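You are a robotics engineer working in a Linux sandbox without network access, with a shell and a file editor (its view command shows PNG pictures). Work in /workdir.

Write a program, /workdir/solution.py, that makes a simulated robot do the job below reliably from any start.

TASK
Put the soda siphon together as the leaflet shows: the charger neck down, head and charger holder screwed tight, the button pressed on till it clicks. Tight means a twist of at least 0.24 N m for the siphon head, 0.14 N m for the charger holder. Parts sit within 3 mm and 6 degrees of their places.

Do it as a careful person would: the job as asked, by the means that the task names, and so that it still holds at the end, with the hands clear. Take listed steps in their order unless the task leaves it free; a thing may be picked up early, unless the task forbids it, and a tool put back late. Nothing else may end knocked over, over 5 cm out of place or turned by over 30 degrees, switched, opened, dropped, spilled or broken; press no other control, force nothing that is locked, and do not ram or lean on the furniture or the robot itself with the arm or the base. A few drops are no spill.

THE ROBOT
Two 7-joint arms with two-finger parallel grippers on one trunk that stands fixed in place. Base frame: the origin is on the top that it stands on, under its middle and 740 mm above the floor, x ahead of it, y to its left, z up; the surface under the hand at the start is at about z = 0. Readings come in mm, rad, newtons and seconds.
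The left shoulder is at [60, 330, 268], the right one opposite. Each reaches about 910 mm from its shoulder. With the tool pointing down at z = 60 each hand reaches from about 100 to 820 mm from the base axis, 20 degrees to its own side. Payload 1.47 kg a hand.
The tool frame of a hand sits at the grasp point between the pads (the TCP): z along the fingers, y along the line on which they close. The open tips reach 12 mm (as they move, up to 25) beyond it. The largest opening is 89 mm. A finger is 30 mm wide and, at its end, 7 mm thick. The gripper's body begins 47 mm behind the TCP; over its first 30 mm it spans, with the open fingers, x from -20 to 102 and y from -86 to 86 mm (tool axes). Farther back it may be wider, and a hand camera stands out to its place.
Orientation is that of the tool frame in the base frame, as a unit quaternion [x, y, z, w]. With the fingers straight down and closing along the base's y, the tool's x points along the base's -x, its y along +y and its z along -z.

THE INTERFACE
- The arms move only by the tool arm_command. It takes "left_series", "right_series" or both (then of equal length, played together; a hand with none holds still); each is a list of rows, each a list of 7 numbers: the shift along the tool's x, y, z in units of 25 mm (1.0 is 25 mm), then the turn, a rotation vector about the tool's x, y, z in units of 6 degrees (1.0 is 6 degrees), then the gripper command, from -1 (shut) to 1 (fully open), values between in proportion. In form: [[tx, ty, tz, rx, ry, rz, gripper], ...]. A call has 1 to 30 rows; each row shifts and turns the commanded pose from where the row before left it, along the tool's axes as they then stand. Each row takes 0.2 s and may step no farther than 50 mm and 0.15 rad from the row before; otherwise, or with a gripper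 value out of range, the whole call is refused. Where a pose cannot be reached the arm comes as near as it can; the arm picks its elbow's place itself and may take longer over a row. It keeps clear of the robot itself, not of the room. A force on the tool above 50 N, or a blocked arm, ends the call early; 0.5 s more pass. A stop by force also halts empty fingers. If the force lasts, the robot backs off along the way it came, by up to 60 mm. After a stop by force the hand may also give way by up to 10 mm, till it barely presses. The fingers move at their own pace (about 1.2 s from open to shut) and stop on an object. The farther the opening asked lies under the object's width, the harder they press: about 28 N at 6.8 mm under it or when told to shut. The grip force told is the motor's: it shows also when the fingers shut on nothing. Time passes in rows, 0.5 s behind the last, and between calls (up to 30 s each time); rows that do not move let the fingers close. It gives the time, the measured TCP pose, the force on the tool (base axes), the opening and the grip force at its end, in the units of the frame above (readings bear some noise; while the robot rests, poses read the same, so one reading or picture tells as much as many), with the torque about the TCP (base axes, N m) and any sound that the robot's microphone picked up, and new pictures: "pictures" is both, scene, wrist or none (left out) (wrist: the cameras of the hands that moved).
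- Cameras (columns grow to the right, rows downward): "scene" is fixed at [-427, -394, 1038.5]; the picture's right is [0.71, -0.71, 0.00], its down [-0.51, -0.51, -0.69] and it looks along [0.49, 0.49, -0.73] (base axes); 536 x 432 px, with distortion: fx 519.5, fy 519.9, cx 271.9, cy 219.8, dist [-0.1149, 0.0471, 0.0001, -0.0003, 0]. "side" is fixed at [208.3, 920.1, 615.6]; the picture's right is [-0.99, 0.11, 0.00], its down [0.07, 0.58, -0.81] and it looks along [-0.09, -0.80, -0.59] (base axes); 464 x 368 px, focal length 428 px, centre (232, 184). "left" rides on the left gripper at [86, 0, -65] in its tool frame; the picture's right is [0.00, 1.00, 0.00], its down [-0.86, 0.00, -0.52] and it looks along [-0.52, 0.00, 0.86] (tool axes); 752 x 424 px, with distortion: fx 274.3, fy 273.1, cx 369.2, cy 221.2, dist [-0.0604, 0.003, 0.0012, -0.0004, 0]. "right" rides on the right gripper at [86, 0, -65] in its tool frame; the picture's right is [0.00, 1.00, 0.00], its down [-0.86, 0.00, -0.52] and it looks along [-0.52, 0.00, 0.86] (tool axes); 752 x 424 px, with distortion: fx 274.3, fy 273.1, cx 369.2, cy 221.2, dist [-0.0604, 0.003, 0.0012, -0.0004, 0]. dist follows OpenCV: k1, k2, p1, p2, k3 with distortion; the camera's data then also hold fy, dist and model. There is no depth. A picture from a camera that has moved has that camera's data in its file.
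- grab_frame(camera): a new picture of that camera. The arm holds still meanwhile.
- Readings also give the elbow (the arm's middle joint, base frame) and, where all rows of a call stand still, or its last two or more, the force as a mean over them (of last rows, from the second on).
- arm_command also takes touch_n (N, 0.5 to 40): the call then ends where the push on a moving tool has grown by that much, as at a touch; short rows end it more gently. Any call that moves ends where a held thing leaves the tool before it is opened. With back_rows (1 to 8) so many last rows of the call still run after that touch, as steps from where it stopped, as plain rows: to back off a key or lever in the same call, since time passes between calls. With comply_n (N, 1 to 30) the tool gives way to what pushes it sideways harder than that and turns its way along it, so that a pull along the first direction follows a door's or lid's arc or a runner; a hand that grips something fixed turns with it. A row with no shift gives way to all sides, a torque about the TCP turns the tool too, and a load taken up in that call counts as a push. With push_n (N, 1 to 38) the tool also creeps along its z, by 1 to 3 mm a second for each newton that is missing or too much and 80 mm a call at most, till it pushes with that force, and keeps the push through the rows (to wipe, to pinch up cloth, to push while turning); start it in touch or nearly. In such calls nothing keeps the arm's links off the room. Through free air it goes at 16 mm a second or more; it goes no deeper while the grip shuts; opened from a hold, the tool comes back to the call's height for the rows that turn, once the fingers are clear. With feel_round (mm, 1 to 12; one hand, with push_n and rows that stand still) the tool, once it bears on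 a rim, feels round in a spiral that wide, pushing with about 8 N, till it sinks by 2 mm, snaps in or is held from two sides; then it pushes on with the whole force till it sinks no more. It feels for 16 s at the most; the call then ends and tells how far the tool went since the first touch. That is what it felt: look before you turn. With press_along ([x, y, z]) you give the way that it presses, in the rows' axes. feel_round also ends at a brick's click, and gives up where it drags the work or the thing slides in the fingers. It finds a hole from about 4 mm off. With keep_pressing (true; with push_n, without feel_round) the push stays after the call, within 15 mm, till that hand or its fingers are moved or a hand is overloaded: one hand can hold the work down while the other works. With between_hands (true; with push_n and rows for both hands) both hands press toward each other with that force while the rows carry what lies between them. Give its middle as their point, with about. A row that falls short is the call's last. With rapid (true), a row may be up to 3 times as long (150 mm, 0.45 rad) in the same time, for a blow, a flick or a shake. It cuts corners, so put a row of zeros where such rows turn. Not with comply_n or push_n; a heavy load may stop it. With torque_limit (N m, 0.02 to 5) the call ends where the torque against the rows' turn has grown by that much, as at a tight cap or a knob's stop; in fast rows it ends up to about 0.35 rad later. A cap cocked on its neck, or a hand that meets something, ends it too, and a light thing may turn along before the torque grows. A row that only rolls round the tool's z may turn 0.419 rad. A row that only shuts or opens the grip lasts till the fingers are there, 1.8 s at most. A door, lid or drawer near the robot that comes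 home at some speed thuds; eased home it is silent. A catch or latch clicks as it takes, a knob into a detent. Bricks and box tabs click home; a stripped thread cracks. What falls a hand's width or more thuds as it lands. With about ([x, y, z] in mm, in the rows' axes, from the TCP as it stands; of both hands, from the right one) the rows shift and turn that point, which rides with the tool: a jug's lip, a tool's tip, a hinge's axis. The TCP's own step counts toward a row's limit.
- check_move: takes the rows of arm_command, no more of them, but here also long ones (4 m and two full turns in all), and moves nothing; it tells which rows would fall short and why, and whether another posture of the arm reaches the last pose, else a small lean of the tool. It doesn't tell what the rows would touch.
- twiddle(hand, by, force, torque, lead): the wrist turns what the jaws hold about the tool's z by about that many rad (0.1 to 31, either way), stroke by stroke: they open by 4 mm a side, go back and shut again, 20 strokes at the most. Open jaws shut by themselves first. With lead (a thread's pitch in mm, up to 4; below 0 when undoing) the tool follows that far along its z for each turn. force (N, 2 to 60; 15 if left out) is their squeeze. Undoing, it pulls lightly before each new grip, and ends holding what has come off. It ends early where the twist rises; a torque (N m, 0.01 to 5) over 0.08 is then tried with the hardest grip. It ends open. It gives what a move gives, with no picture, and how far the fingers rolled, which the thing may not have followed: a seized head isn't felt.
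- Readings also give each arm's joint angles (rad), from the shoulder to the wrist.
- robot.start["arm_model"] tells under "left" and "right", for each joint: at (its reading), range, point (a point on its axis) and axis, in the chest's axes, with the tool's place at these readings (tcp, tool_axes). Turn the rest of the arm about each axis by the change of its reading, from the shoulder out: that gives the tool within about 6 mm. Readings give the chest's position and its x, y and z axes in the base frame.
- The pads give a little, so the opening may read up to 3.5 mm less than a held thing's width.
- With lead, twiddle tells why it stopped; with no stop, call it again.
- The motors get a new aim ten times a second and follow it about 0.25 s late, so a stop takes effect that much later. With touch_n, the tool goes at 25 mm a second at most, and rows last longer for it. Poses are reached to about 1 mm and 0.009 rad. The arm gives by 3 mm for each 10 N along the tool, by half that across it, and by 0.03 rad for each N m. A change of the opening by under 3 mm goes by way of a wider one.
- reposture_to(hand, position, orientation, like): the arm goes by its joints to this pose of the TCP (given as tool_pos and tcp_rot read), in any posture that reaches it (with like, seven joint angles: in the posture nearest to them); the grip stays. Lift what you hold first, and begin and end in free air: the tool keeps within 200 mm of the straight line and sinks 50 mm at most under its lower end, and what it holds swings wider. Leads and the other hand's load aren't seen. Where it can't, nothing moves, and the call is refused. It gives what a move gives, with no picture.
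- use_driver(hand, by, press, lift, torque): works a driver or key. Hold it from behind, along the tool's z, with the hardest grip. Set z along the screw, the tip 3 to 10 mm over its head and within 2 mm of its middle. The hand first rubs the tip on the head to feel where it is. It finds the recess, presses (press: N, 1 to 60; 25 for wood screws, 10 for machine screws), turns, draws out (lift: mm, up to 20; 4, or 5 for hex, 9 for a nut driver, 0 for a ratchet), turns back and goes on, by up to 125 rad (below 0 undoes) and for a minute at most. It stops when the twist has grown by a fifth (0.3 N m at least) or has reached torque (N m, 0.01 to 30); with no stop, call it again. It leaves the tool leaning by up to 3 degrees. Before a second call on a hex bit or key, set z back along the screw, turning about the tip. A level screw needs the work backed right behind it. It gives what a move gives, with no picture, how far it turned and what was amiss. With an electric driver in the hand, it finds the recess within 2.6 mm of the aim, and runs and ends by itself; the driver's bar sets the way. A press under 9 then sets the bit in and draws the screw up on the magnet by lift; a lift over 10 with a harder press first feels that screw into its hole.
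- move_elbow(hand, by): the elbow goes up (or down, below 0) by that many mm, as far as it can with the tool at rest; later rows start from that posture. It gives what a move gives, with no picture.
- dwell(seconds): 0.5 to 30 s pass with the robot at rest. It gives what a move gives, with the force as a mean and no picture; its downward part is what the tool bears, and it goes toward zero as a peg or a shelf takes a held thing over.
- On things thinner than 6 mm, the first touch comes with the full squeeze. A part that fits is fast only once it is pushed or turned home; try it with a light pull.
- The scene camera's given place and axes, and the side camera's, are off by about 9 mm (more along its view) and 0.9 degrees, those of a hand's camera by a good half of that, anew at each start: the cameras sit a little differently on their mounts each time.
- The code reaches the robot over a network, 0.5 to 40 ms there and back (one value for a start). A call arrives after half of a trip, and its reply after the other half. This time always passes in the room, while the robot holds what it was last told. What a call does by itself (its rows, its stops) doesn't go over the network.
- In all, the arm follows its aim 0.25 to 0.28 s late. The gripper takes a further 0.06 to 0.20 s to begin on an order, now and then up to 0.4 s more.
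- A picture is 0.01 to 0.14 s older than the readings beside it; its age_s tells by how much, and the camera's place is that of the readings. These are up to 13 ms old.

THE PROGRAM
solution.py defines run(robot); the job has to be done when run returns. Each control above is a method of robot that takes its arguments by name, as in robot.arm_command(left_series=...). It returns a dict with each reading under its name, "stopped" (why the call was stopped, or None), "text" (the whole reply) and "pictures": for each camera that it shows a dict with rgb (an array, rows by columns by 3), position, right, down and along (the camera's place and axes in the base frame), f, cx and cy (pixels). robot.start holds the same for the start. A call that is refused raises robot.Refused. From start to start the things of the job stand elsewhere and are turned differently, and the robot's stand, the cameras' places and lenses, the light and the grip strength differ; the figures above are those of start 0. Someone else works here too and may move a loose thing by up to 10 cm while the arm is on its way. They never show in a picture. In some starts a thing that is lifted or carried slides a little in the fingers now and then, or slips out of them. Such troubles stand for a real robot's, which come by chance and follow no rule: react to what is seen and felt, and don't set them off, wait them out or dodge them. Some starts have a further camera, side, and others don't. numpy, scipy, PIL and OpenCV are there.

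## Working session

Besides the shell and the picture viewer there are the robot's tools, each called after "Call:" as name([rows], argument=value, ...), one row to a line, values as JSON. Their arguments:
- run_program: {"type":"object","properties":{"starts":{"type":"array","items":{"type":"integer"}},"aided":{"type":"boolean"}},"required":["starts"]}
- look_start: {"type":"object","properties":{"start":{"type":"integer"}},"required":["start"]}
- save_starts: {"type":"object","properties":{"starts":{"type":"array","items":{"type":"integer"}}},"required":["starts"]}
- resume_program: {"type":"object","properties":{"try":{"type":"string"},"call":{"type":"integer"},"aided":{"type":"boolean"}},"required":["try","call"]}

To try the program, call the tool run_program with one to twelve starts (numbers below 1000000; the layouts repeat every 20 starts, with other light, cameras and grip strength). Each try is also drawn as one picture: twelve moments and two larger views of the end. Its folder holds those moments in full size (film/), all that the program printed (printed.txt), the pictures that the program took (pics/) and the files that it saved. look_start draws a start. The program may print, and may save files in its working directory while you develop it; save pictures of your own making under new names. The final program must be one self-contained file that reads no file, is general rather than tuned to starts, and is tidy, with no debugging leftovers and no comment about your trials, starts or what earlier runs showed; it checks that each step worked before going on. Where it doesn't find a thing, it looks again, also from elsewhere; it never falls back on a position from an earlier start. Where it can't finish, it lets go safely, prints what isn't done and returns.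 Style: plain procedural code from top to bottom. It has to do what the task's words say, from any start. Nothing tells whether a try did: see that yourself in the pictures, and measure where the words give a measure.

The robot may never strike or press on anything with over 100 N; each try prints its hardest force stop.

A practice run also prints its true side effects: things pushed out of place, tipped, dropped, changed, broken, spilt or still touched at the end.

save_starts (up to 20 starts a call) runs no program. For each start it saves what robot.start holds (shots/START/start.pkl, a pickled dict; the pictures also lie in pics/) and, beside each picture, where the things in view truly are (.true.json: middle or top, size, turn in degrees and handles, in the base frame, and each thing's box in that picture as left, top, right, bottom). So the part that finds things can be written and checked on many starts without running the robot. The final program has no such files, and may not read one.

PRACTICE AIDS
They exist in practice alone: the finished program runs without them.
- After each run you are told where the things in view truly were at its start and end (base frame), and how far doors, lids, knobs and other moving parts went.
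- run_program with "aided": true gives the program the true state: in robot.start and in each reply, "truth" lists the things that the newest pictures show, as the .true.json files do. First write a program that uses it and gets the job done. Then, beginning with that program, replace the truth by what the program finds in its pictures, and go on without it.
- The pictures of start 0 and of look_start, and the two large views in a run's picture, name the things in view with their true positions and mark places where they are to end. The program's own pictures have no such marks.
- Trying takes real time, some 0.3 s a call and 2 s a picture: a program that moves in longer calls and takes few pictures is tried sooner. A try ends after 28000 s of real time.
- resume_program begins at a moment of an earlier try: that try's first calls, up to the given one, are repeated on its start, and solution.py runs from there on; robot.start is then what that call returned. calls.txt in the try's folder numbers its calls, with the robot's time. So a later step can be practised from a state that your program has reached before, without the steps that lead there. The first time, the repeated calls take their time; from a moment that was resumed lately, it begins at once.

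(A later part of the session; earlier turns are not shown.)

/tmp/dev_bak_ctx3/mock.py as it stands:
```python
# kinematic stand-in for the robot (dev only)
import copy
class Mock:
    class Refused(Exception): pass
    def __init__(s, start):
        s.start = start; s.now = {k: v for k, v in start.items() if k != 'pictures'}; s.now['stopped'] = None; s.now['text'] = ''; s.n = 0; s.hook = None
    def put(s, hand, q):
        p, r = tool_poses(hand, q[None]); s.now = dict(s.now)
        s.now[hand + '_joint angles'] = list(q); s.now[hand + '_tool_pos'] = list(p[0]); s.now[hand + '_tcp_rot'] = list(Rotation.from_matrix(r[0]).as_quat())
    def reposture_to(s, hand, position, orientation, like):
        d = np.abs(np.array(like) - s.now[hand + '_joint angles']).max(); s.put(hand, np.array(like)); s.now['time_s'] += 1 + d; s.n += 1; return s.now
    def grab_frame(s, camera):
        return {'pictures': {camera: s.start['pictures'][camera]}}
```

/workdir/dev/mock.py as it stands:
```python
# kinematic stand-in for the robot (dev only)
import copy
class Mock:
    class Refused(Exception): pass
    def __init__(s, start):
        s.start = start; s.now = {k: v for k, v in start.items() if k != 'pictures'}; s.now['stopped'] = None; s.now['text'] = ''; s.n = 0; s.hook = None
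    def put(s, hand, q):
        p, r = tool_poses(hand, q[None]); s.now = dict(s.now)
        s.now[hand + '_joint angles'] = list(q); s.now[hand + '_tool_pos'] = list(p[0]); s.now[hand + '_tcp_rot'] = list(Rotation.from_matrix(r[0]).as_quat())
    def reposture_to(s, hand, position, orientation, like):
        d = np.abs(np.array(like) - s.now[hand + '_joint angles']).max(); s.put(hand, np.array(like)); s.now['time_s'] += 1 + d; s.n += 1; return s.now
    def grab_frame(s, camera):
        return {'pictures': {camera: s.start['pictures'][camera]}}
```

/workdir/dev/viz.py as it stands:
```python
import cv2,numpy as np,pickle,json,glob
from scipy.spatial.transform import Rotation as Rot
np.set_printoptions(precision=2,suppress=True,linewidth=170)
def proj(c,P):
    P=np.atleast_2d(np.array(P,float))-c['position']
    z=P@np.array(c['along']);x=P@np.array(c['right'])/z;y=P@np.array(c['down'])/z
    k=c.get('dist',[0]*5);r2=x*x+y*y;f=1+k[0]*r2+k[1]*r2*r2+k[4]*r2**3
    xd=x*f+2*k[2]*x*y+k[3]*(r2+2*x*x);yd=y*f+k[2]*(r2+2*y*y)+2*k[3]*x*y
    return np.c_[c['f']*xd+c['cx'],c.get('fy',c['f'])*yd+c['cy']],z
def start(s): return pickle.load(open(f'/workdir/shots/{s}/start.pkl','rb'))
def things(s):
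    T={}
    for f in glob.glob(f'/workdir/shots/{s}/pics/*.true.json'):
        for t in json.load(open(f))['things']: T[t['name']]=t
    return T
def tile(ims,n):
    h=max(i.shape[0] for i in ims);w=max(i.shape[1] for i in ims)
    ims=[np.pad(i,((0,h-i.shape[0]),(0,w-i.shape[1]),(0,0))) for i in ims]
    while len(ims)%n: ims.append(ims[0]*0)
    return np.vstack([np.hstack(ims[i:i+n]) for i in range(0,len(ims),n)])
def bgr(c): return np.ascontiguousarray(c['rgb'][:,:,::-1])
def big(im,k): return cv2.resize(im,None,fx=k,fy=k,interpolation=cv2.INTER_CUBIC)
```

```bash
cd /workdir/dev; cat p6_find.py p7_survey.py p8_plan.py
```

```text
# ---------------------------------------------------------------- finding the things on the table

# lightness, redness and yellowness that a paint shows against the table
SEEN_TINTS = {'teal': (-0.45, -0.58, -0.22), 'white': (0.09, -0.03, -0.11), 'grey': (-0.03, -0.04, -0.12),
              'red': (-0.3, 0.68, 0.33), 'black': (-0.66, -0.03, -0.1), 'yellow': (-0.13, 0.11, 0.58),
              'gold': (-0.38, 0.2, 0.55), 'wood': (-0.14, 0.18, 0.22)}

# height, radius and paint of the rings by which a standing thing shows
MARKS = {'rack': [(40, 0, 'wood')], 'bottle': [(40, 0, 'teal'), (100, 20, 'teal')], 'head': [(12, 0, 'black'), (40, 19, 'black')],
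         'gasket': [(7, 11, 'red')], 'charger': [(25, 0, 'gold'), (50, 0, 'gold')], 'button': [(12, 4, 'yellow')],
         'holder': [(25, 0, 'black'), (70, 8, 'grey')], 'level tube': [(40, 12, 'white')]}
CELL = 4.0
SHOWS = 0.36   # an outline that matches better than this is the thing's


def table_cells(step, margin):
    """A grid of spots on the table."""
    centre, axes = state['table']
    x, y = [np.arange(margin - size / 2, size / 2 - margin, step) for size in TABLE_SIZE]
    return np.stack([*np.meshgrid(x, y, indexing='ij'), np.zeros((len(x), len(y)))], -1) @ axes.T + centre


def prepare(view):
    """Give a view its tints against the table's, and the depths at which the robot or the leaflet hides things."""
    if 'tints' not in view:
        view['depth'] = depth_map(view, solids_of('leaflet', world['leaflet']) if 'leaflet' in world else ())
        tints = tints_of(view, 0.8)
        weights, pixels = sight_in(view, table_cells(12, 15))
        view['tints'] = tints - np.median(sample(tints, pixels[weights > 0]) if weights.any() else tints[0], 0)
    return view


def sight_in(view, points):
    """How well a prepared view shows each point, from 0 to 1, and at which pixel."""
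    pixels, inside = project(view, points)
    far = np.linalg.norm(points - camera_of(view)[0], axis=-1)
    return (inside & (far < sample(view['depth'], pixels)) & (far < 900)) * np.minimum((450 / far) ** 2, 1), pixels


def paint_maps(views, cells, marks):
    """For each height and paint: how much the views agree that this paint is at this height over each cell."""
    sums = {mark: 0.0 for mark in marks}
    seen = {height: 0.2 for height, _ in marks}
    for view in map(prepare, views):
        for height in seen:
            weights, pixels = sight_in(view, cells + UP * height)
            seen[height] = seen[height] + weights
            tints = sample(view['tints'], pixels)
            for paint in [paint for at, paint in marks if at == height]:
                wanted = np.array(SEEN_TINTS[paint], np.float32)
                off = (tints - wanted) / (np.array([0.17, 0.04, 0.02], np.float32) + np.abs(wanted) * [0.1, 0.3, 0.3])
                sums[height, paint] = sums[height, paint] + weights * np.exp(-0.5 * np.einsum('...i,...i', off, off))
    return {mark: (total / seen[mark[0]]).astype(np.float32) for mark, total in sums.items()}


def likely_spots(maps, cells, marks, free, count):
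    """The free cells where the marks show best."""
    likeness = 1.0
    for height, radius, paint in marks:
        ring = np.exp(-(np.hypot(*np.mgrid[-7:8, -7:8]) - radius / CELL) ** 2).astype(np.float32)
        likeness = likeness * (cv2.filter2D(maps[height, paint], -1, ring / ring.sum()).clip(0) + 0.02) ** (1 / len(marks))
    likeness = (likeness - cv2.GaussianBlur(likeness, (0, 0), 40 / CELL)) * free
    peaks = (likeness == ndimage.maximum_filter(likeness, 9)) & (likeness > 0.04)
    return cells[peaks][np.argsort(-likeness[peaks])[:count]]


def nearest_views(views, point, count):
    seeing = [view for view in views if sight_in(prepare(view), point[None])[0][0] > 0]
    return sorted(seeing, key=lambda view: np.linalg.norm(camera_of(view)[0] - point))[:count]


def match_at(name, views, pose, blur=1.4):
    """How well a thing's outline at a pose matches the views."""
    outlines = [edges for edges in (outline(view, name, pose, world) for view in views) if edges]
    total = sum(edge_match(edges, edges['pixels'], blur) @ edges['weights'] for edges in outlines)
    return total / (5 + sum(edges['weights'].sum() for edges in outlines))


def has_spout(name):
    return name == 'head' or (name == 'bottle' and 'head' in stack)


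def fit_standing(name, views, foot, doubt):
    """Fit an upright thing near a spot; for the head, find which way the spout points too."""
    views = nearest_views(views, foot + UP * HEIGHT[name] * 0.6, 5)
    pose, match = fit_pose(name, views, standing(*foot), level_doubts(doubt))
    if has_spout(name) and match > 0.15:
        pose = max((standing(*pose[0], yaw) for yaw in np.arange(20) * math.pi / 10), key=lambda p: match_at(name, views[:3], p, 2.0))
        pose, match = fit_pose(name, views, pose, level_doubts(1.5, 0.15))
    return pose, match


def find_leaflet(views, spots):
    """The leaflet is the sloping sheet on which most of the spots lie that were matched between pictures."""
    spots = spots[on_table(spots, -20) & (spots[:, 2] > 12) & (spots[:, 2] < LEAFLET_SIZE[2])]
    best, most = None, 25
    for yaw in np.radians(np.arange(0, 360, 1.0)):
        local = spots @ turn_by(UP * yaw)
        feet = local[:, 1] - local[:, 2] / math.tan(LEAFLET_SLOPE)
        counts, bins = np.histogram(feet, np.arange(-1500, 1500, 4))
        near = np.abs(feet - bins[np.convolve(counts, [1, 1], 'same').argmax()]) < 6
        if near.sum() > most:
            middle = np.percentile(local[near, 0], [2, 98]).mean(), np.median(feet[near]) + LEAFLET_SIZE[1] / 2, 0
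            best, most = standing(*turn_by(UP * yaw) @ middle, yaw), near.sum()
    if best is None:
        return None
    doubts = [[*(25 * best[1][:, 0]), 0, 0, 0], [*(3 * best[1][:, 1]), 0, 0, 0], [0, 0, 0, 0, 0, 0.01]]
    pose, match = fit_pose('leaflet', views, best, doubts)
    log('leaflet', most, pose[0] - best[0], match)  #DEV
    return pose


def find_rack(views, cells, wood):
    """The rack is the largest patch of wood colour."""
    patches, count = ndimage.label(cv2.GaussianBlur(wood, (0, 0), 2.0) > max(0.4 * wood.max(), 0.1))
    if not count:
        return None
    spots = cells[patches == 1 + np.bincount(patches.ravel())[1:].argmax()]
    lengthwise = np.linalg.svd(spots - spots.mean(0), full_matrices=False)[2][0]
    guess = standing(*spots.mean(0), math.atan2(lengthwise[1], lengthwise[0]))
    doubts = [[*(12 * lengthwise), 0, 0, 0], [*(5 * np.cross(UP, lengthwise)), 0, 0, 0], [0, 0, 0, 0, 0, 0.05]]
    pose, match = fit_pose('rack', nearest_views(views, guess[0] + UP * 40, 5), guess, doubts)
    log('rack', len(spots), pose[0] - guess[0], match)  #DEV
    return pose if match > 0.25 else None


def find_standing(names, views, near=None):
    """Look for things that stand on the table or in the rack, anywhere or near a spot, and note those that show."""
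    cells = table_cells(CELL, 5)
    if near is not None:
        close = np.argwhere(np.linalg.norm(cells - near * [1, 1, 0], axis=-1) < 150)
        if not len(close):
            return
        cells = cells[close[:, 0].min():close[:, 0].max() + 1, close[:, 1].min():close[:, 1].max() + 1]
    maps = paint_maps(views, cells, {(height, paint) for name in names for height, _, paint in MARKS.get(name, ())})
    if 'rack' in names and (pose := find_rack(views, cells, maps[40, 'wood'])):
        world['rack'] = pose
    for name in [name for name in (*list(MARKS)[1:], 'riser tube') if name in names]:
        if name in MARKS:
            feet = likely_spots(maps, cells, MARKS[name], room_distance(cells + UP * 20) > 2, 8)
        else:
            feet = [world['rack'][0] + UP * 6] if 'rack' in world else []
        best = SHOWS
        for foot in feet:
            pose, match = fit_standing(name, views, foot, 4.0)
            state.setdefault('cands', []).append((name, 0, match, pose, foot))  #DEV
            if match > best:
                best, found = match, pose
            if best > 0.5:
                break
        if best > SHOWS:
            world[name] = found
            log_found(name, best)  #DEV


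# ---------------------------------------------------------------- looking round

def sight_of(view, points):
    """How well a view shows each point, from 0 to 1."""
    way = points - camera_of(view)[0]
    far = np.linalg.norm(way, axis=1)
    seen = project(view, points)[1] & (robot_depth(view, way / far[:, None]) > far)
    return seen * np.minimum((480 / far) ** 2, 1)


def high_postures(hand, count):
    """Postures, by chance, from which the hand looks down on the table from over all things on it."""
    joints = state['dice'].uniform([-2.0, -0.9, 0, 1.2, -0.45, -0.45, -2.8], [2.5, 0.2, 0, 2.5, 0.45, 0.45, 2.8], (30 * count, 7))
    joints[:, 5] += math.pi - joints[:, 3] - joints[:, 1]
    places, rots = tool_poses(hand, joints)
    chosen = np.flatnonzero((places[:, 2] > 340) & (places[:, 2] < 420) & (rots[:, 2, :] @ [-0.52, 0, 0.86] < -0.72))[:3 * count]
    chosen = chosen[clearance(hand, joints[chosen], WIDEST) > 26][:count]
    return [(joints[i], (places[i], rots[i])) for i in chosen]


def survey(count, near=None):
    """Take so many pictures with the free hands that the table, or its part near a spot, is seen well in several."""
    points = table_cells(35, 20).reshape(-1, 3) + UP * 20
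    if near is None:
        points = points[wall_distance(points) > 200]
    else:
        points = points[np.argsort(np.linalg.norm(points - near, axis=1))[:50]]
    points = points[room_distance(points) > 15]
    free = [hand for hand in HANDS if state['load'][hand] is None]
    for hand in HANDS:
        park(hand)
    options = [(hand, joints, sight_of(planned_view(hand, joints, tool), points))
               for hand in free for joints, tool in high_postures(hand, 120)]
    wanted, chosen = np.ones(len(points)), []
    for _ in range(min(count, len(options))):
        spent = [hand for hand in HANDS if sum(other == hand for other, _ in chosen) >= 0.6 * count + 0.5]
        gains = [(0.2 if hand in spent else 1.0) * (wanted @ sight) for hand, _, sight in options]
        hand, joints, sight = options.pop(int(np.argmax(gains)))
        wanted *= 1 - 0.55 * sight
        chosen.append((hand, joints))
    views = []
    for hand in free:
        for joints in sorted((joints for other, joints in chosen if other == hand), key=lambda joints: joints[0]):
            if travel(hand, joints):
                views.append(take_view(hand))
        park(hand)
    return views


def take_stock(start_views):
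    """Find the table, how the hand cameras sit, and the things. Till then the arms stay over all of them."""
    find_table(start_views)
    state['keep above'] = LEAFLET_SIZE[2] + 10
    views = [view for view in start_views if view['name'] in HANDS]
    for count in (12, 8, 8):
        views += survey(count)
        spots = calibrate(views[-20:])
        if 'leaflet' not in world and (pose := find_leaflet(views, spots)):
            world['leaflet'] = pose
        if 'leaflet' in world:
            find_standing([name for name in (*MARKS, 'riser tube') if name not in world], views)
        if len(world) == len(SHAPES):
            state['keep above'] = 0.0
            return
    raise Trouble('not found: ' + ', '.join(name for name in SHAPES if name not in world))


def search(name):
    """Look for a thing that has gone: round where it was last, then all over the table."""
    for count, near in ((4, state['last seen'][name]), (12, None)):
        find_standing([name] + ['rack'] * (name == 'riser tube'), survey(count, near), near)
        if name in world:
            return
    raise Trouble(f'the {name} was not found')


def look_at(hand, name):
    """Take a close picture of a thing and note where it stands. Returns the picture and how far that is from where it stood."""
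    view, before = take_view(hand), world[name]
    pose, match = fit_pose(name, [view], before, level_doubts(4.0, 0.12 * has_spout(name)))
    log_fit('look', name, pose, match)  #DEV
    if match > SHOWS + 0.08:
        world[name] = pose
    else:
        state['last seen'][name] = world.pop(name)[0]
        find_standing([name] + ['rack'] * (name == 'riser tube'), [view], before[0])
    if name not in world or np.linalg.norm(world[name][0] - before[0]) > 8:
        raise Trouble(f'the {name} is not where it was')
    return view, world[name][0] - before[0]


def measure_load(view):
    """Find how the held part sits between the fingers: it may have slid along the pads, or swung on them."""
    hand, (name, grip), (place, rot) = view['name'], view['held'], view['tool']
    pose = compose(view['tool'], grip)
    swing = 0.04 * rot[:, 1]
    doubts = [[*(2.0 * rot[:, 0]), 0, 0, 0], [*(2.0 * rot[:, 2]), 0, 0, 0], [*(0.5 * rot[:, 1]), 0, 0, 0],
              [*np.cross(swing, middle_of(name, pose) - place - 18 * rot[:, 2]), *swing]]
    pose, match = fit_pose(name, [view], pose, doubts + [[0, 0, 0, *(0.05 * pose[1][:, 2])]] * has_spout(name))
    log_load(name, compose(view['tool'], grip), pose, match, rot)  #DEV
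    if match > SHOWS:
        state['load'][hand] = name, compose(invert(view['tool']), pose)


def measure_seated(view, name):
    """Find how a part sits on the bottle. Returns whether it shows there."""
    place = stack.pop(name)
    doubts = level_doubts(1.0) + [[0, 0, 3.0, 0, 0, 0]]
    pose, match = fit_pose(name, [view], compose(world['bottle'], place), doubts)
    log_fit('seated', name, pose, match)  #DEV
    stack[name] = place
    return compose(invert(world['bottle']), pose)[0] if match > SHOWS else None


# ---------------------------------------------------------------- the parts' measures, and plans for handling them

ORDER = ('level tube', 'riser tube', 'gasket', 'head', 'button', 'charger', 'holder')

# height of the finger tips over a part's foot, its width there, and the fingers' opening round it
GRASP = {'bottle': (124, 35, 58), 'level tube': (32, 32, 52), 'riser tube': (124, 12, 38), 'gasket': (1, 31, 50),
         'head': (50, 26, 44), 'button': (3, 19, 38), 'charger': (35, 18, 38), 'holder': (38, 36, 54)}

# in the bottle's frame: where a part's foot comes to rest, its height at the first touch, and how much higher it may be let go
SEAT = {'level tube': ((0, 0, 108), 140, 4), 'riser tube': ((0, 0, 29), 149, 4), 'gasket': ((0, 0, 152), 165, 3),
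        'head': ((0, 0, 137.2), 165, 4), 'button': ((41, 0, 174), 183, 2), 'charger': ((0, 0, 174), 198, 6),
        'holder': ((0, 0, 186), 238, 14)}

# height of a screwed part's foot when tight, and of the finger tips over it; the twist that it is given
THREAD = {'head': (128, 52, 0.36), 'holder': (174, 42, 0.24)}
PITCH = 3.0
SPOUT_ROOM = 1.1   # the angle that the spout keeps from the hand that holds the bottle

YAWS = np.arange(18) * math.pi / 9
GOOD = 20.0        # the rating of a way that needs no better one


def yaw_of(rot):
    return math.atan2(rot[1, 0], rot[0, 0])


def gripping(name, yaw, lean):
    """The tool on a part, in the part's frame. A leaning hand takes it near the pads' lower corner."""
    height, width, _ = GRASP[name]
    rot, aside = tool_down(yaw, lean), np.clip(25 * lean, -10, 10)
    return UP * (height + (15 - abs(aside)) * abs(math.sin(lean))) - rot @ [aside, 0, tip_reach(width)], rot


def lifts_clear(name, offsets):
    """Whether a part touches nothing when it is taken from its place by way of these offsets."""
    balls = load_balls(name, world[name])
    along = np.vstack([np.linspace(a, b, 5) for a, b in zip(offsets, offsets[1:])])
    gaps = (room_distance(balls[:, :3] + along[:, None], (name, 'rack') if name == 'riser tube' else (name,)) - balls[:, 3]).min(1)
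    return gaps.min() > min(gaps[-1] - 1, 3)


def grasp_paths(name, lean):
    """Paths from hovering to gripping: from above, or sidelong to a part that stands under something."""
    tools = [compose(world[name], gripping(name, yaw, lean)) for yaw in YAWS]
    above = np.outer((95, 40, 0) if name == 'riser tube' else (70, 30, 0), UP)
    if lifts_clear(name, above):
        return [[shifted(tool, by) for by in above] for tool in tools]
    backs = [np.copysign(1, lean) * unit(tool[1][:, 0] * [1, 1, 0]) for tool in tools]
    sidelong = [[80 * back + 45 * UP, 50 * back + 5 * UP, 4 * UP, 0 * UP] for back in backs]
    return [[shifted(tool, by) for by in offsets] for tool, offsets in zip(tools, sidelong) if lifts_clear(name, offsets)]


def seat_of(name, site=None):
    """Where a part's foot is to rest, on the bottle or at a site on the table, and the height from which on it may touch."""
    if site is not None:
        return site, 4.0
    return compose(world['bottle'], standing(*SEAT[name][0]))[0], SEAT[name][1]


def plan_placing(name, hand, grip, site=None, waits=(0.0, 0.5, 1.0)):
    """The way of a held part to its seat: by a spot from which the camera sees both, then straight down."""
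    foot, touch = seat_of(name, site)
    paths = []
    for yaw in YAWS:
        seated = compose(standing(*foot, yaw), invert(grip))
        over = shifted(seated, UP * (touch + 25 - foot[2]))
        paths.append([shifted(over, -45 * unit(over[1][:, 0] * [1, 1, 0])), over, seated])
    for wait in waits:
        way = best_way(hand, paths, GRASP[name][2], ('bottle',) * (site is None), waiting_posture(other_hand(hand), wait), (name, grip))
        if way:
            return way
    return None


def plan_grasp(name, site=None, waits=(0.0, 0.5, 1.0)):
    """The way to take a part, with the hand as upright as may be, such that it can be put on its seat too."""
    best = None
    for wait in waits:
        for leans in ((0.0,), (0.25, -0.25), (0.5, -0.5), (0.8, -0.8), (1.05, -1.05)):
            for lean in leans:
                paths = grasp_paths(name, lean)
                for hand in HANDS:
                    way = best_way(hand, paths, GRASP[name][2], (name,), waiting_posture(other_hand(hand), wait))
                    if way and (best is None or way['rating'] - 12 * abs(lean) > best['rating']):
                        pose = world.pop(name)
                        onward = plan_placing(name, hand, compose(invert(way['path'][-1]), pose), site, waits[:1])
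                        world[name] = pose
                        if onward:
                            way['rating'] = min(way['rating'], onward['rating'] + 5) - 12 * abs(lean)
                            best = best_of([best, way])
            if best and best['rating'] > GOOD - 12 * abs(leans[0]) - 4:
                return best
        if best and best['rating'] > 6:
            break
    return best


def turning_pose(name, yaw, foot_height):
    """The tool straight on a part that is being screwed on."""
    return world['bottle'][0] + UP * (foot_height + THREAD[name][1] + tip_reach(GRASP[name][1])), tool_down(yaw)


def plan_turning(name, hands=HANDS):
    """The way to screw a part on from above, in strokes as long as there is room for."""
    ways = []
    for stroke in (5.4, 3.6, 1.8):
        paths = [[turning_pose(name, yaw, stack[name][0][2] + 50)]
                 + [turning_pose(name, yaw - angle, THREAD[name][0] + 4) for angle in np.arange(0, stroke + 0.1, 0.9)] for yaw in YAWS]
        for hand in hands:
            way = best_way(hand, paths, GRASP[name][2], ('bottle',), waiting_posture(other_hand(hand), 0.0))
            ways.append(way and dict(way, stroke=stroke, rating=way['rating'] - 2 * (5.4 - stroke)))
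        if (best := best_of(ways)) and best['rating'] > GOOD - 5:
            break
    return best


def plan_hold(hand, beside, spout=None):
    """The way for a hand to hold the bottle from the side, away from the spout if its direction is given."""
    paths = []
    for yaw in np.arange(24) * math.pi / 12:
        if spout is None or math.cos(spout - 0.35 - (yaw + math.pi)) < math.cos(SPOUT_ROOM + 0.35):
            paths += [[(world['bottle'][0] + UP * (92 + up) - (8 + back) * heading(yaw), tool_down(yaw, math.pi / 2 - 0.4))
                       for back, up in ((90, 40), (45, 8), (0, 0))]]
    parts = dict(stack)
    stack.clear()
    way = best_way(hand, paths, WIDEST, ('bottle',), beside)
    stack.update(parts)
    return way and dict(way, beside=None)


def plan_screwing(name):
    """The way to screw a part on with that hand which best leaves the other one room to hold the bottle."""
    ways = []
    for hand in HANDS:
        way = plan_turning(name, [hand])
        if way:
            hold = plan_hold(other_hand(hand), way['postures'][1])
            ways.append(dict(way, hold=hold, rating=min(way['rating'], hold['rating'] + 5) if hold else way['rating'] - 30))
    return best_of(ways)


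def site_rating(site, to_beat):
    """Go through the job in thought with the bottle at a site; returns the rating of its hardest step."""
    things, rating = dict(world), np.inf
    world['bottle'] = standing(*site)
    for name in ORDER:
        ways = [plan_grasp(name, waits=(0.0,))]
        del world[name]
        stack[name] = standing(*SEAT[name][0])
        ways += [plan_screwing(name)] if name in THREAD else []
        rating = min(rating, *[way['rating'] if way else -50.0 for way in ways])
        state.setdefault('site log', []).append((name, [way and (way['hand'], round(way['rating'])) for way in ways]))  #DEV
        if rating <= to_beat:
            break
    stack.clear()
    world.update(things)
    return rating
```

```bash
cd /workdir/dev; cat p9_job.py devlog.py off.py mk.sh
```

```text
# ---------------------------------------------------------------- taking and placing

def holding(name):
    return next((hand for hand in HANDS if state['load'][hand] and state['load'][hand][0] == name), None)


def close_on(hand, name, width):
    """Shut the fingers, and check by their opening that they have the part."""
    wide = state['width'][hand]
    set_fingers(hand, 0.0)
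    log('  shut on', name, opening_of(hand), state['now'][hand + '_gripper_force'], np.array(state['now'][hand + '_ft_force']))  #DEV
    if abs(opening_of(hand) - width) > 4:
        set_fingers(hand, wide)
        raise Trouble(f'the fingers missed the {name}')


def fetch(name, site=None):
    """Take a part, with a last look from close by, and lift it clear."""
    if name not in world:
        search(name)
    way = set_out(plan_grasp, name, site)
    hand = way['hand']
    shift = look_at(hand, name)[1]
    path = [shifted(pose, shift) for pose in way['path']]
    state['way back'][hand] = path[:1]
    slide(hand, path[1], within=1.5)
    for k in range(2, len(path)):
        state['way back'][hand] = path[:k]
        if feel_toward(hand, path[k], 6.0):
            raise Trouble(f'the fingers touched something by the {name}')
    close_on(hand, name, GRASP[name][1])
    place, rot = compose(invert(tool_of(hand)), world.pop(name))
    state['load'][hand] = name, (place * [1, 0, 1], rot)
    draw_back(hand)
    return hand


def draw_back(hand):
    """Lead a hand out the way it came in."""
    poses, state['way back'][hand] = state['way back'][hand], []
    for pose in reversed(poses):
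        slide(hand, pose, 12.0)


def foot_of(hand):
    return compose(tool_of(hand), state['load'][hand][1])[0]


def bring_over(hand, foot, height):
    """Bring the held part upright to a height over a spot, turning the hand no more than needed."""
    grip = state['load'][hand][1]
    pose = standing(*foot[:2], height, yaw_of(compose(tool_of(hand), grip)[1]))
    slide(hand, compose(pose, invert(grip)), within=0.5)


def lower(hand, name, foot, touch):
    """Lower the held part to its seat. Where it lands on a rim, try again a little aside."""
    for aside in [0 * UP] + [radius * heading(angle) for radius in (1.6, 3.2) for angle in np.arange(5) * 0.8 * math.pi + radius]:
        bring_over(hand, foot + aside, touch + 5)
        state['heard'] = ''
        feel_toward(hand, shifted(tool_of(hand), UP * (foot[2] - 2 - foot_of(hand)[2])), 3.0, 2.0 if name == 'button' else 3.5)
        short = foot_of(hand)[2] - foot[2]
        log('  lowered', name, 'short %.1f' % short, 'aside', (foot_of(hand) - foot)[:2], state['heard'])  #DEV
        if press_on(hand) if name == 'button' else short < SEAT[name][2]:
            return
        slide(hand, shifted(tool_of(hand), UP * (touch + 5 - foot_of(hand)[2])), 10.0)
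    raise Trouble(f'the {name} does not go in')


def press_on(hand):
    """Press the button down, gently enough not to tip the bottle. Returns whether it clicked."""
    def clicked():
        return 'snap' in state['heard'] or 'click' in state['heard']

    if not clicked() and foot_of(hand)[2] < SEAT['button'][1] - 3:
        feel_toward(hand, shifted(tool_of(hand), -5 * UP), 7.0, 1.0)
    return clicked()


def let_go(hand):
    name, grip = state['load'][hand]
    pose = compose(tool_of(hand), grip)
    state['load'][hand] = None
    set_fingers(hand, GRASP[name][2])
    return pose


def set_down(hand, site):
    """Stand the held part on the table."""
    name, grip = state['load'][hand]
    way = set_out(plan_placing, name, hand, grip, site)
    state['way back'][hand] = way['path'][1:2]
    measure_load(take_view(hand))
    slide(hand, way['path'][1])
    bring_over(hand, site, 8.0)
    feel_toward(hand, shifted(tool_of(hand), -14 * UP), 2.0, 2.0)
    place, rot = let_go(hand)
    world[name] = standing(*place[:2], 0.0, yaw_of(rot))
    state['way back'][hand] = [shifted(tool_of(hand), 50 * UP)]
    draw_back(hand)


def put_on(hand, name):
    """Put the held part on its seat, let go, and see that it sits there."""
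    way = set_out(plan_placing, name, hand, state['load'][hand][1])
    view, shift = look_at(hand, 'bottle')
    measure_load(view)
    path = [shifted(pose, shift) for pose in way['path']]
    state['way back'][hand] = path[:2]
    slide(hand, path[1])
    lower(hand, name, *seat_of(name))
    place, rot = let_go(hand)
    stack[name] = standing(*SEAT[name][0])
    if name == 'head':
        world['bottle'] = standing(*world['bottle'][0], yaw_of(rot))
    draw_back(hand)
    check_seated(hand, name)


def check_seated(hand, name):
    view = look_at(hand, 'bottle')[0]
    foot = measure_seated(view, name)
    if foot is None or np.linalg.norm((foot - stack[name][0]) * [1, 1, 0.6]) > 3:
        log('NOT SEATED', name, foot)  #DEV


# ---------------------------------------------------------------- screwing

def twist_on(hand):
    return abs(state['now'][hand + '_wrist_torque'][2])


def grip_for_turning(hand, name, yaw):
    slide(hand, turning_pose(name, yaw, stack[name][0][2]), 10.0, within=1.2)
    close_on(hand, name, GRASP[name][1])


def turn(hand, name, angle, step, **options):
    """Roll the gripped part on by an angle, or till the twist rises. Returns how far it went."""
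    before = yaw_of(tool_of(hand)[1])
    stopped = play(hand, roll_rows(hand, angle, step) + still_rows(hand, 3 * (step < 0.05)), **options)
    place, rot = tool_of(hand)
    if opening_of(hand) < GRASP[name][1] - 6 or np.linalg.norm((place - world['bottle'][0])[:2]) > 8:
        raise Trouble(f'the fingers lost the {name}')
    world['bottle'] = place * [1, 1, 0], world['bottle'][1]
    turned = (before - yaw_of(rot) + 0.3) % (2 * math.pi) - 0.3
    log('  turned %.2f of %.2f' % (turned, angle), 'z %.1f' % place[2], np.array(state['now'][hand + '_ft_force']), 'T', twist_on(hand), 'q', joints_of(hand))  #DEV
    return turned, bool(stopped)


def ease_off(hand, name):
    """Take the push off, then open the fingers."""
    push = max(state['now'][hand + '_ft_force'][2], 0.0)
    play(hand, [[0.0, 0.0, -0.4 * push / 25, 0.0, 0.0, 0.0, -1.0]])
    set_fingers(hand, GRASP[name][2] - 4)


def roll_back(hand, name, yaw, angle):
    """Roll the open fingers back, clear of what is under them."""
    slide(hand, turning_pose(name, yaw - angle, stack[name][0][2]), within=2.0)
    if play(hand, roll_rows(hand, -angle, 0.35)):
        raise Trouble(f'the {hand} hand was stopped on its way')


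def look_from_above(hand, name, yaw):
    """Rise off a part that was being turned, and find anew where the siphon stands and its spout points."""
    set_fingers(hand, GRASP[name][2] + 16)
    slide(hand, turning_pose(name, yaw, stack[name][0][2] + 55))
    view = take_view(hand)
    pose, match = fit_standing('bottle', [view], world['bottle'][0], 3.0)
    log_fit('above', 'bottle', pose, match)  #DEV
    if match < SHOWS:
        state['last seen']['bottle'] = world.pop('bottle')[0]
        raise Trouble('the bottle is not where it was')
    world['bottle'] = pose
    return view


def run_down(hand, name, yaw, stroke):
    """Screw a part down, stroke by stroke, till it sits. A light push keeps the bottle from turning along."""
    seat = THREAD[name][0]
    to_go = (stack[name][0][2] - seat) / PITCH * 2 * math.pi
    for _ in range(round(1.5 * to_go / stroke) + 3):
        grip_for_turning(hand, name, yaw)
        play(hand, still_rows(hand, 3), push_n=11)
        turned, stopped = turn(hand, name, stroke, 0.25, push_n=11, torque_limit=0.11)
        to_go -= 0.9 * turned
        stack[name] = standing(0, 0, seat + max(to_go, 0) * PITCH / (2 * math.pi))
        ease_off(hand, name)
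        roll_back(hand, name, yaw, turned)
        if to_go < (3 if stopped else -4):
            return


def spin_spout_from(hand, name, yaw, side, stroke):
    """Turn the whole siphon on the table till a hand that comes from a side has room under the spout."""
    for _ in range(3):
        past = (side - yaw_of(world['bottle'][1])) % (2 * math.pi)
        if SPOUT_ROOM < past < 2 * math.pi - SPOUT_ROOM - 0.7:
            return
        grip_for_turning(hand, name, yaw)
        turned = turn(hand, name, min((2.4 - past) % (2 * math.pi), stroke), 0.2)[0]
        ease_off(hand, name)
        roll_back(hand, name, yaw, turned)
        look_from_above(hand, name, yaw)


def hold_bottle(hand, beside):
    way = set_out(plan_hold, hand, beside, yaw_of(world['bottle'][1]))
    state['way back'][hand] = way['path'][:1]
    slide(hand, way['path'][1], within=1.5)
    state['way back'][hand] = way['path'][:2]
    if feel_toward(hand, way['path'][2], 6.0, 5.0):
        raise Trouble('the fingers touched something by the bottle')
    close_on(hand, 'bottle', 59.5)


def tighten(hand, name, push):
    """Turn the part on in small steps till the wrist reads the twist that it is to have."""
    play(hand, still_rows(hand, 5), push_n=push)
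    twists = [0.0]
    for _ in range(14):
        turn(hand, name, 0.05, 0.025, push_n=push)
        twists.append(twist_on(hand))
        if min(twists[-2:]) > THREAD[name][2] - 0.03 or twists[-1] > THREAD[name][2] + 0.1:
            break
    return max(np.convolve(twists, [0.5, 0.5]))


def screw_tight(name):
    """Screw a part down and tighten it, with the other hand on the bottle or else pressing it hard on the table."""
    way = set_out(plan_screwing, name)
    hand, helper, yaw = way['hand'], other_hand(way['hand']), yaw_of(-way['path'][0][1])
    state['way back'][hand] = way['path'][:1]
    look_from_above(hand, name, yaw)
    run_down(hand, name, yaw, way['stroke'])
    measure_seated(look_from_above(hand, name, yaw), name)
    if way['hold']:
        spin_spout_from(hand, name, yaw, yaw_of(way['hold']['path'][-1][1]), way['stroke'])
        hold_bottle(helper, way['postures'][1])
        look_from_above(hand, name, yaw)
    grip_for_turning(hand, name, yaw)
    twist = tighten(hand, name, {'head': 18, 'holder': 6}[name] if way['hold'] else {'head': 36, 'holder': 20}[name])
    ease_off(hand, name)
    slide(hand, shifted(tool_of(hand), 40 * UP))
    set_fingers(helper, WIDEST)
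    draw_back(helper)
    stack[name] = standing(0, 0, THREAD[name][0])
    foot = measure_seated(look_from_above(hand, name, yaw), name)
    state['way back'][hand] = []
    log('tight', name, twist, foot)  #DEV
    if twist < THREAD[name][2] - 0.06:
        raise Trouble(f'the {name} did not come tight')
    print(f'The {name} is screwed on with {twist:.2f} N m.')


# ---------------------------------------------------------------- the job

def free_sites(count):
    """Free spots on the table, those that both arms reach best first, and not too close to each other."""
    spots = table_cells(20, 90).reshape(-1, 3)
    room = np.minimum(room_distance(spots + UP * 30, ('bottle',)), room_distance(spots + UP * 200, ('bottle',)) - 20)
    worth = np.minimum(room, 130) - 0.3 * np.linalg.norm(spots - [260, 0, 0], axis=1) - 1e3 * (room < 55)
    sites = []
    for spot in spots[np.argsort(-worth)[:200]]:
        if all(np.linalg.norm(spot - site) > 60 for site in sites):
            sites.append(spot)
    return sites[:count]


def choose_site():
    """Leave the bottle where it is if the job can be done there; otherwise find it a better place."""
    best, rating = None, site_rating(world['bottle'][0], -np.inf) + 6
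    for site in free_sites(5):
        if rating > GOOD - 4:
            break
        if (better := site_rating(site, rating)) > rating:
            best, rating = site, better
    log('site', best, rating, state['site log'])  #DEV
    return best


def move_bottle(site):
    if 'bottle' not in world or np.linalg.norm(world['bottle'][0] - site) > 25:
        set_down(holding('bottle') or fetch('bottle', site), site)


def fit_part(name):
    if name not in stack:
        put_on(holding(name) or fetch(name), name)
        print(f'The {name} is in place.')


def get_clear():
    """After a trouble: open the empty hands and lead both out the way they came in."""
    for hand in HANDS:
        try:
            if state['load'][hand] is None and state['width'][hand] == 0:
                set_fingers(hand, min(max(opening_of(hand), 26) + 20, WIDEST))
            draw_back(hand)
        except Trouble as trouble:
            print(f'While drawing back, {trouble}.')


def keep_trying(step, *arguments):
    state['dead ends'] = []
    for _ in range(7):
        try:
            if 'bottle' not in world and not holding('bottle'):
                search('bottle')
            return step(*arguments)
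        except Trouble as trouble:
            print(f'Trouble: {trouble}.')
            log('^')  #DEV
            get_clear()
    raise Trouble('it went wrong too often')


def run(robot):
    for known in (state, world, stack):
        known.clear()
    state.update({'robot': robot, 'now': robot.start, 'dice': np.random.default_rng(0), 'mount': {}, 'heard': '',
                  'width': dict.fromkeys(HANDS, WIDEST), 'load': dict.fromkeys(HANDS), 'last seen': {}, 'dead ends': [],
                  'trail': {hand: [] for hand in HANDS}, 'way back': {hand: [] for hand in HANDS}})
    views = [make_view(name, picture) for name, picture in robot.start['pictures'].items()]
    [keep_view(view, robot.start) for view in views]  #DEV
    try:
        take_stock(views)
        site = choose_site()
        if site is not None:
            keep_trying(move_bottle, site)
        for name in ORDER:
            keep_trying(fit_part, name)
            if name in THREAD:
                keep_trying(screw_tight, name)
    except Trouble as trouble:
        print(f'Not done: {trouble}.')
    for hand in HANDS:
        park(hand)


import pickle, time
np.set_printoptions(precision=2, suppress=True, linewidth=200)
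def log(*a):
    print('[%.0f]' % state['now']['time_s'], *a)
def log_call(hand):
    now = state['now']
    extra = [l for l in now['text'].split('\n') if l and not l.startswith(('time_s', 'left_', 'right_', 'chest', 'left joints', 'right joints', 'stops so far', 'hardest press', 'stopped', 'The force', 'truth'))]
    if now['stopped'] or extra or state.get('verbose'):
        log('  call', hand, np.array(now[hand + '_tool_pos']), 'F', np.array(now[hand + '_ft_force']), 'Tz', now[hand + '_wrist_torque'][2], 'w', now[hand + '_opening'], now[hand + '_gripper_force'], (now['stopped'] or '')[:90], str(extra or '')[:200])
def log_posture(hand, like):
    if np.abs(like - joints_of(hand)).max() > 0.3:
        log('  POSTURE differs', like, joints_of(hand))
def true_off(name, pose):
    t = state.get('fresh', {}).get(name)
    if t is None: return ''
    return 'off truth %s' % (pose[0] - t[0]) + (' yaw %.0f' % math.degrees((yaw_of(pose[1]) - yaw_of(t[1]) + math.pi) % (2 * math.pi) - math.pi) if name == 'head' else '') + ' true tilt %s' % state['tilts'].get(name)
def log_found(name, match):
    t = state.get('truth', {}).get(name)
    log('found', name, world[name][0], '%.2f' % match, '' if t is None else 'off %s' % (world[name][0] - t[0]))
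def log_fit(what, name, pose, match):
    log(' ', what, name, pose[0], '%.2f' % match, true_off(name, pose), 'head ' + true_off('head', compose(pose, stack['head'])) if name == 'bottle' and 'head' in stack else '')
def log_load(name, before, pose, match, rot):
    log('  load', name, 'slid', (pose[0] - before[0]) @ rot, 'swung %.1f' % np.degrees(turn_of(pose[1] @ before[1].T) @ rot[:, 1]), '%.2f' % match, true_off(name, pose), '| before', true_off(name, before))
LONG = {'bottle': 'siphon bottle', 'level tube': 'level tube', 'riser tube': 'riser tube', 'gasket': 'gasket ring', 'head': 'siphon head', 'button': 'push button', 'charger': 'gas charger', 'holder': 'charger holder', 'rack': 'tube holder', 'leaflet': 'soda siphon leaflet'}
def true_world(truth):
    out = {}
    for t in truth or []:
        for short, long in LONG.items():
            if t['name'] == long:
                yaw = math.radians(t['yaw']); c = np.array(t['centre'], float)
                if short == 'head': c = c - 27.5 * heading(yaw)
                out[short] = standing(c[0], c[1], t['foot_top_z'][0], yaw)
    return out
def dump(cam, name):
    r = state['robot'].grab_frame(camera=cam)
    d = {k: v for k, v in state['now'].items() if k not in ('pictures', 'text', 'truth')}
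    d['pic'] = r['pictures'][cam]; d['cam'] = cam; d['truth'] = r.get('truth')
    pickle.dump(d, open(name + '.pkl', 'wb'))
    return d
def show(d, *names):
    for t in d.get('truth') or []:
        if any(n in t['name'] for n in names): log('   truth', t['name'], t['centre'], t['yaw'], t['tilt'], t['foot_top_z'])
def begin0(robot):
    state.update(robot=robot, now=robot.start, width={h: WIDEST for h in HANDS}, load={h: None for h in HANDS}, dice=np.random.default_rng(0), mount={}, trail={h: [] for h in HANDS}, heard=''); state.update({'keep above': 0.0, 'dead ends': [], 'last seen': {}, 'way back': {h: [] for h in HANDS}})
def keep_view(view, reply={}):
    state['fresh'] = true_world(reply.get('truth')); state['truth'] = {**state.get('truth', {}), **state['fresh']}
    state['tilts'] = {k: t['tilt'] for k, v in LONG.items() for t in reply.get('truth') or [] if t['name'] == v}
    state['nview'] = state.get('nview', 0) + 1
    if state.get('save', True):
        pickle.dump({k: v for k, v in view.items()} | {'n': state['nview'], 't': state['now']['time_s'], 'mounts': dict(state['mount']), 'world': dict(world), 'stack': dict(stack), 'load': dict(state['load']), 'tag': state.get('tag'), 'truth': dict(state['truth']), 'raw truth': reply.get('truth')}, open('view%03d.pkl' % state['nview'], 'wb'))
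import sys,glob,os,pickle,json
sys.path.insert(0,'/workdir/dev')
import viz
from viz import tile,big
_src=''.join(open(f).read() for f in sorted(glob.glob('/workdir/dev/p[0-9]*.py')))+open('/workdir/dev/devlog.py').read()
open('/tmp/all_src.py','w').write(_src)
exec(compile(_src,'/tmp/all_src.py','exec'))
def fresh(st):
    class R: start=st
    state.clear();world.clear(); stack.clear();begin0(R)
def old_view(f):
    d=pickle.load(open(f,'rb'));state['now']=d;v=make_view(d['cam'],d['pic']);v['file']=os.path.basename(f);return v
def bgr(v): return np.ascontiguousarray(v['rgb'][:,:,::-1])
exec(open('/workdir/dev/mock.py').read())
def load_views(run):
    V=[pickle.load(open(f,'rb')) for f in sorted(glob.glob(f'/workdir/runs/{run}/view*.pkl'))]
    for v in V: v.setdefault('held',None)
    return V
def set_joints(v):
    state['now']=dict(state['now'])
    for h in HANDS: state['now'][h+'_joint angles']=list(v['joints'][h]); state['now'][h+'_opening']=v['openings'][h]
def layout(s):
    st=viz.start(s); state.clear(); world.clear(); stack.clear(); begin0(Mock(st)); state['save']=False
    vs=[make_view(n,p) for n,p in st['pictures'].items()]
    state['table']=pickle.load(open('/workdir/dev/tabs.pkl','rb'))[s%20]
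    W=true_world(list(viz.things(s%20+20).values())); W.update(true_world(list(viz.things(s%20).values())))
    W.setdefault('rack',(W['riser tube'][0]*[1,1,0],W['riser tube'][1]))
    W.setdefault('leaflet',standing(480,40,0,math.radians(-150)))
    world.update(W)
def load_run(run, quiet=True):
    s=int(run.split('start')[1]); V=load_views(run)
    st=viz.start(s) if s<40 else viz.start(s%20)
    state.clear(); world.clear(); stack.clear(); begin0(Mock(st)); state['save']=False
    for v in V:
        if v['name'] in HANDS: state.setdefault(v['name']+' view',v)
    c=f'/tmp/cal_{run}.pkl'
    if os.path.exists(c): state['mount'],state['points'],state['table']=pickle.load(open(c,'rb'))
    else:
        S=[v for v in V if v['tag'] in ('start','survey')]; find_table(S[:4])
        state['points']=calibrate([v for v in S if v['name'] in HANDS]); pickle.dump((state['mount'],state['points'],state['table']),open(c,'wb'))
    T={}
    for v in V[::-1]: T.update(v['truth'])
    if 'riser tube' in T: T.setdefault('rack',(T['riser tube'][0]*[1,1,0],T['riser tube'][1]))
    return V,T
def draw_fit(v,name,pose,around,k=4,size=110):
    e=outline(v,name,pose,around); c=project(v,middle_of(name,pose))[0]
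    x0,y0=int(c[0])-size//2,int(c[1])-size//2
    im=cv2.warpAffine(bgr(v),np.array([[k,0,(-x0+.5)*k-.5],[0,k,(-y0+.5)*k-.5]]),(size*k,size*k),flags=cv2.INTER_CUBIC)
    if e:
        m=edge_match(e,e['pixels'],0.7)
        for p,q in zip(e['pixels'],m): cv2.circle(im,(int(((p[0]-x0+.5)*k-.5)*16),int(((p[1]-y0+.5)*k-.5)*16)),16,(0,255,0) if q>.4 else (255,255,0) if q>.1 else (255,0,255),-1,cv2.LINE_AA,4)
    return im
def at_view(run,n):
    v=pickle.load(open(f'/workdir/runs/{run}/view{n:03d}.pkl','rb'))
    s=int(run.split('start')[1]); layout(s%20)
    world.clear(); world.update(v['world']); stack.update(v['stack']); state['mount']=v['mounts']; state['load']=v['load']; set_joints(v)
    return v
def crop(v,c,size,k):
    x0,y0=int(c[0])-size[0]//2,int(c[1])-size[1]//2
    return cv2.warpAffine(bgr(v),np.array([[k,0,(-x0+.5)*k-.5],[0,k,(-y0+.5)*k-.5]]),(size[0]*k,size[1]*k),flags=cv2.INTER_CUBIC)
#!/bin/sh
# usage: mk.sh file...   (dev build: all parts + devlog + extras)
cd /workdir/dev && cat p[0-9]*.py devlog.py "$@" > ../solution.py
```

```bash
cd /workdir/dev; cat x_keep.py; for s in 20 24 32 36; do grep -c . ../runs/024_start$s/printed.txt; done; cat > /tmp/t40.py <<'E'
import sys; sys.path.insert(0,'/workdir/dev')
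exec(open('/workdir/dev/off.py').read())
import re
P=[]
for s in (20,24,32,36):
    P+=pickle.load(open(f'/workdir/runs/024_start{s}/probes.pkl','rb'))
print(len(P)); print({k:(v if k!='postures' else np.shape(v)) for k,v in P[0].items()})
from collections import Counter
print(Counter(re.sub(r'[\d\.\-]+','#',p['text'])[:220] for p in P).most_common(12))
E
python /tmp/t40.py
```

```text
def run(robot):
    begin0(robot); state['save'] = False
    views = [make_view(name, picture) for name, picture in robot.start['pictures'].items()]
    find_table(views); world.update(true_world(robot.start['truth']))
    if 'riser tube' in world: world.setdefault('rack', (world['riser tube'][0] * [1, 1, 0], world['riser tube'][1]))
    state['keep above'] = 150.0
    dice = np.random.default_rng(int(abs(robot.start['right_tool_pos'][0]) * 10)); out = []
    for hand in HANDS: park(hand)
    real = dict(world); t0 = time.time()
    for n in range(400):
        if len(out) >= 46: break
        hand = 'right' if len(out) < 36 else 'left'
        if len(out) == 36: park('right')
        mast = 18 <= len(out) < 36
        centre = np.array([-20.0, 0, 0]) if mast else shoulder(hand) * [1, 1, 0]
        spot = centre + dice.uniform(90, 150) * heading(dice.uniform(-3.1, -0.3) if mast else dice.uniform(-2.4, 2.4))
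        paths = [[(spot + UP * z, tool_down(yaw, lean)) for z in (200, 110, 30)] for yaw, lean in zip(dice.uniform(0, 6.3, 12), dice.choice([0, 0, .3, -.3, .6, -.6, -.9], 12))]
        world.clear(); state['keep above'] = 0.0
        ways = rate_paths(hand, paths, 44, None, (), None)
        world.update(real); state['keep above'] = 150.0
        if not ways: continue
        _, i, postures = ways[dice.integers(len(ways))]
        set_fingers(hand, 44)
        if not travel(hand, postures[0]): continue
        rows = rows_to(hand, paths[i][2], 8.0)
        r = robot.check_move(**{hand + '_series': rows})
        out.append(dict(hand=hand, q=joints_of(hand), tool=tool_of(hand), goal=paths[i][2], n=len(rows), text=r['text'], postures=postures))
        if len(out) < 3: print(list(r), r['text'][:700])
    pickle.dump(out, open('probes.pkl', 'wb'))
7
5
7
10
184
{'hand': 'right', 'q': array([-1.46, -0.73, -0.15,  2.75,  0.12,  1.69, -2.78]), 'tool': (array([  98.3, -449.6,  199.6]), array([[ 0.28,  0.94,  0.2 ],
       [ 0.77, -0.35,  0.53],
       [ 0.57,  0.01, -0.82]])), 'goal': (array([  98.75, -450.08,   30.  ]), array([[ 0.29,  0.94,  0.2 ],
       [ 0.77, -0.35,  0.53],
       [ 0.56,  0.  , -0.83]])), 'n': 22, 'text': 'every row is in reach', 'postures': (3, 7)}
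[('every row is in reach', 159), ("right hand would fall short: row #, #, #, #, #, #, #, #, #, # (row #: the arm would meet the robot's body; short by # mm and # rad; another posture of the arm reaches the last pose)", 5), ("left hand would fall short: row #, #, #, #, #, #, #, #, #, # (row #: the arm would meet the robot's body; short by # mm and # rad; another posture of the arm reaches the last pose)", 4), ("left hand would fall short: row #, #, #, #, #, #, #, #, # (row #: the arm would meet the robot's body; short by # mm and # rad; another posture of the arm reaches the last pose)", 2), ("right hand would fall short: row #, #, # (row #: the arm would meet the robot's body; short by # mm and # rad; no clear posture reaches the last pose from here; it does with the tool turned by [#, #, #] rad about the bas", 2), ("right hand would fall short: row #, #, #, #, #, #, #, #, # (row #: the arm would meet the robot's body; short by # mm and # rad; another posture of the arm reaches the last pose)", 1), ("right hand would fall short: row #, #, #, #, #, #, #, #, #, #, #, #, #, #, #, #, #, #, # (row #: the arm would meet the robot's body; short by # mm and # rad; no clear posture reaches the last pose from here)", 1), ("right hand would fall short: row #, #, #, #, #, #, #, #, #, #, #, #, #, #, # (row #: the arm would meet the robot's body; short by # mm and # rad; no clear posture reaches the last pose from here; it does with the tool t", 1), ("left hand would fall short: row #, #, #, # (row #: the arm would meet the robot's body; short by # mm and # rad; no clear posture reaches the last pose from here; it does with the tool turned by [#, #, #] rad about the b", 1), ("left hand would fall short: row #, #, #, #, #, #, #, #, #, #, #, #, #, #, #, #, #, #, # (row #: the arm would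 meet the robot's body; short by # mm and # rad; no clear posture reaches the last pose from here)", 1), ("right hand would fall short: row #, #, #, #, #, #, #, #, #, #, #, #, #, #, #, #, #, #, #, #, #, # (row #: the arm would meet the robot's body; short by # mm and # rad; no clear posture reaches the last pose from here)", 1), ("right hand would fall short: row #, #, #, #, #, #, #, #, #, #, #, #, #, # (row #: the arm would meet the robot's body; short by # mm and # rad; no clear posture reaches the last pose from here)", 1)]
```

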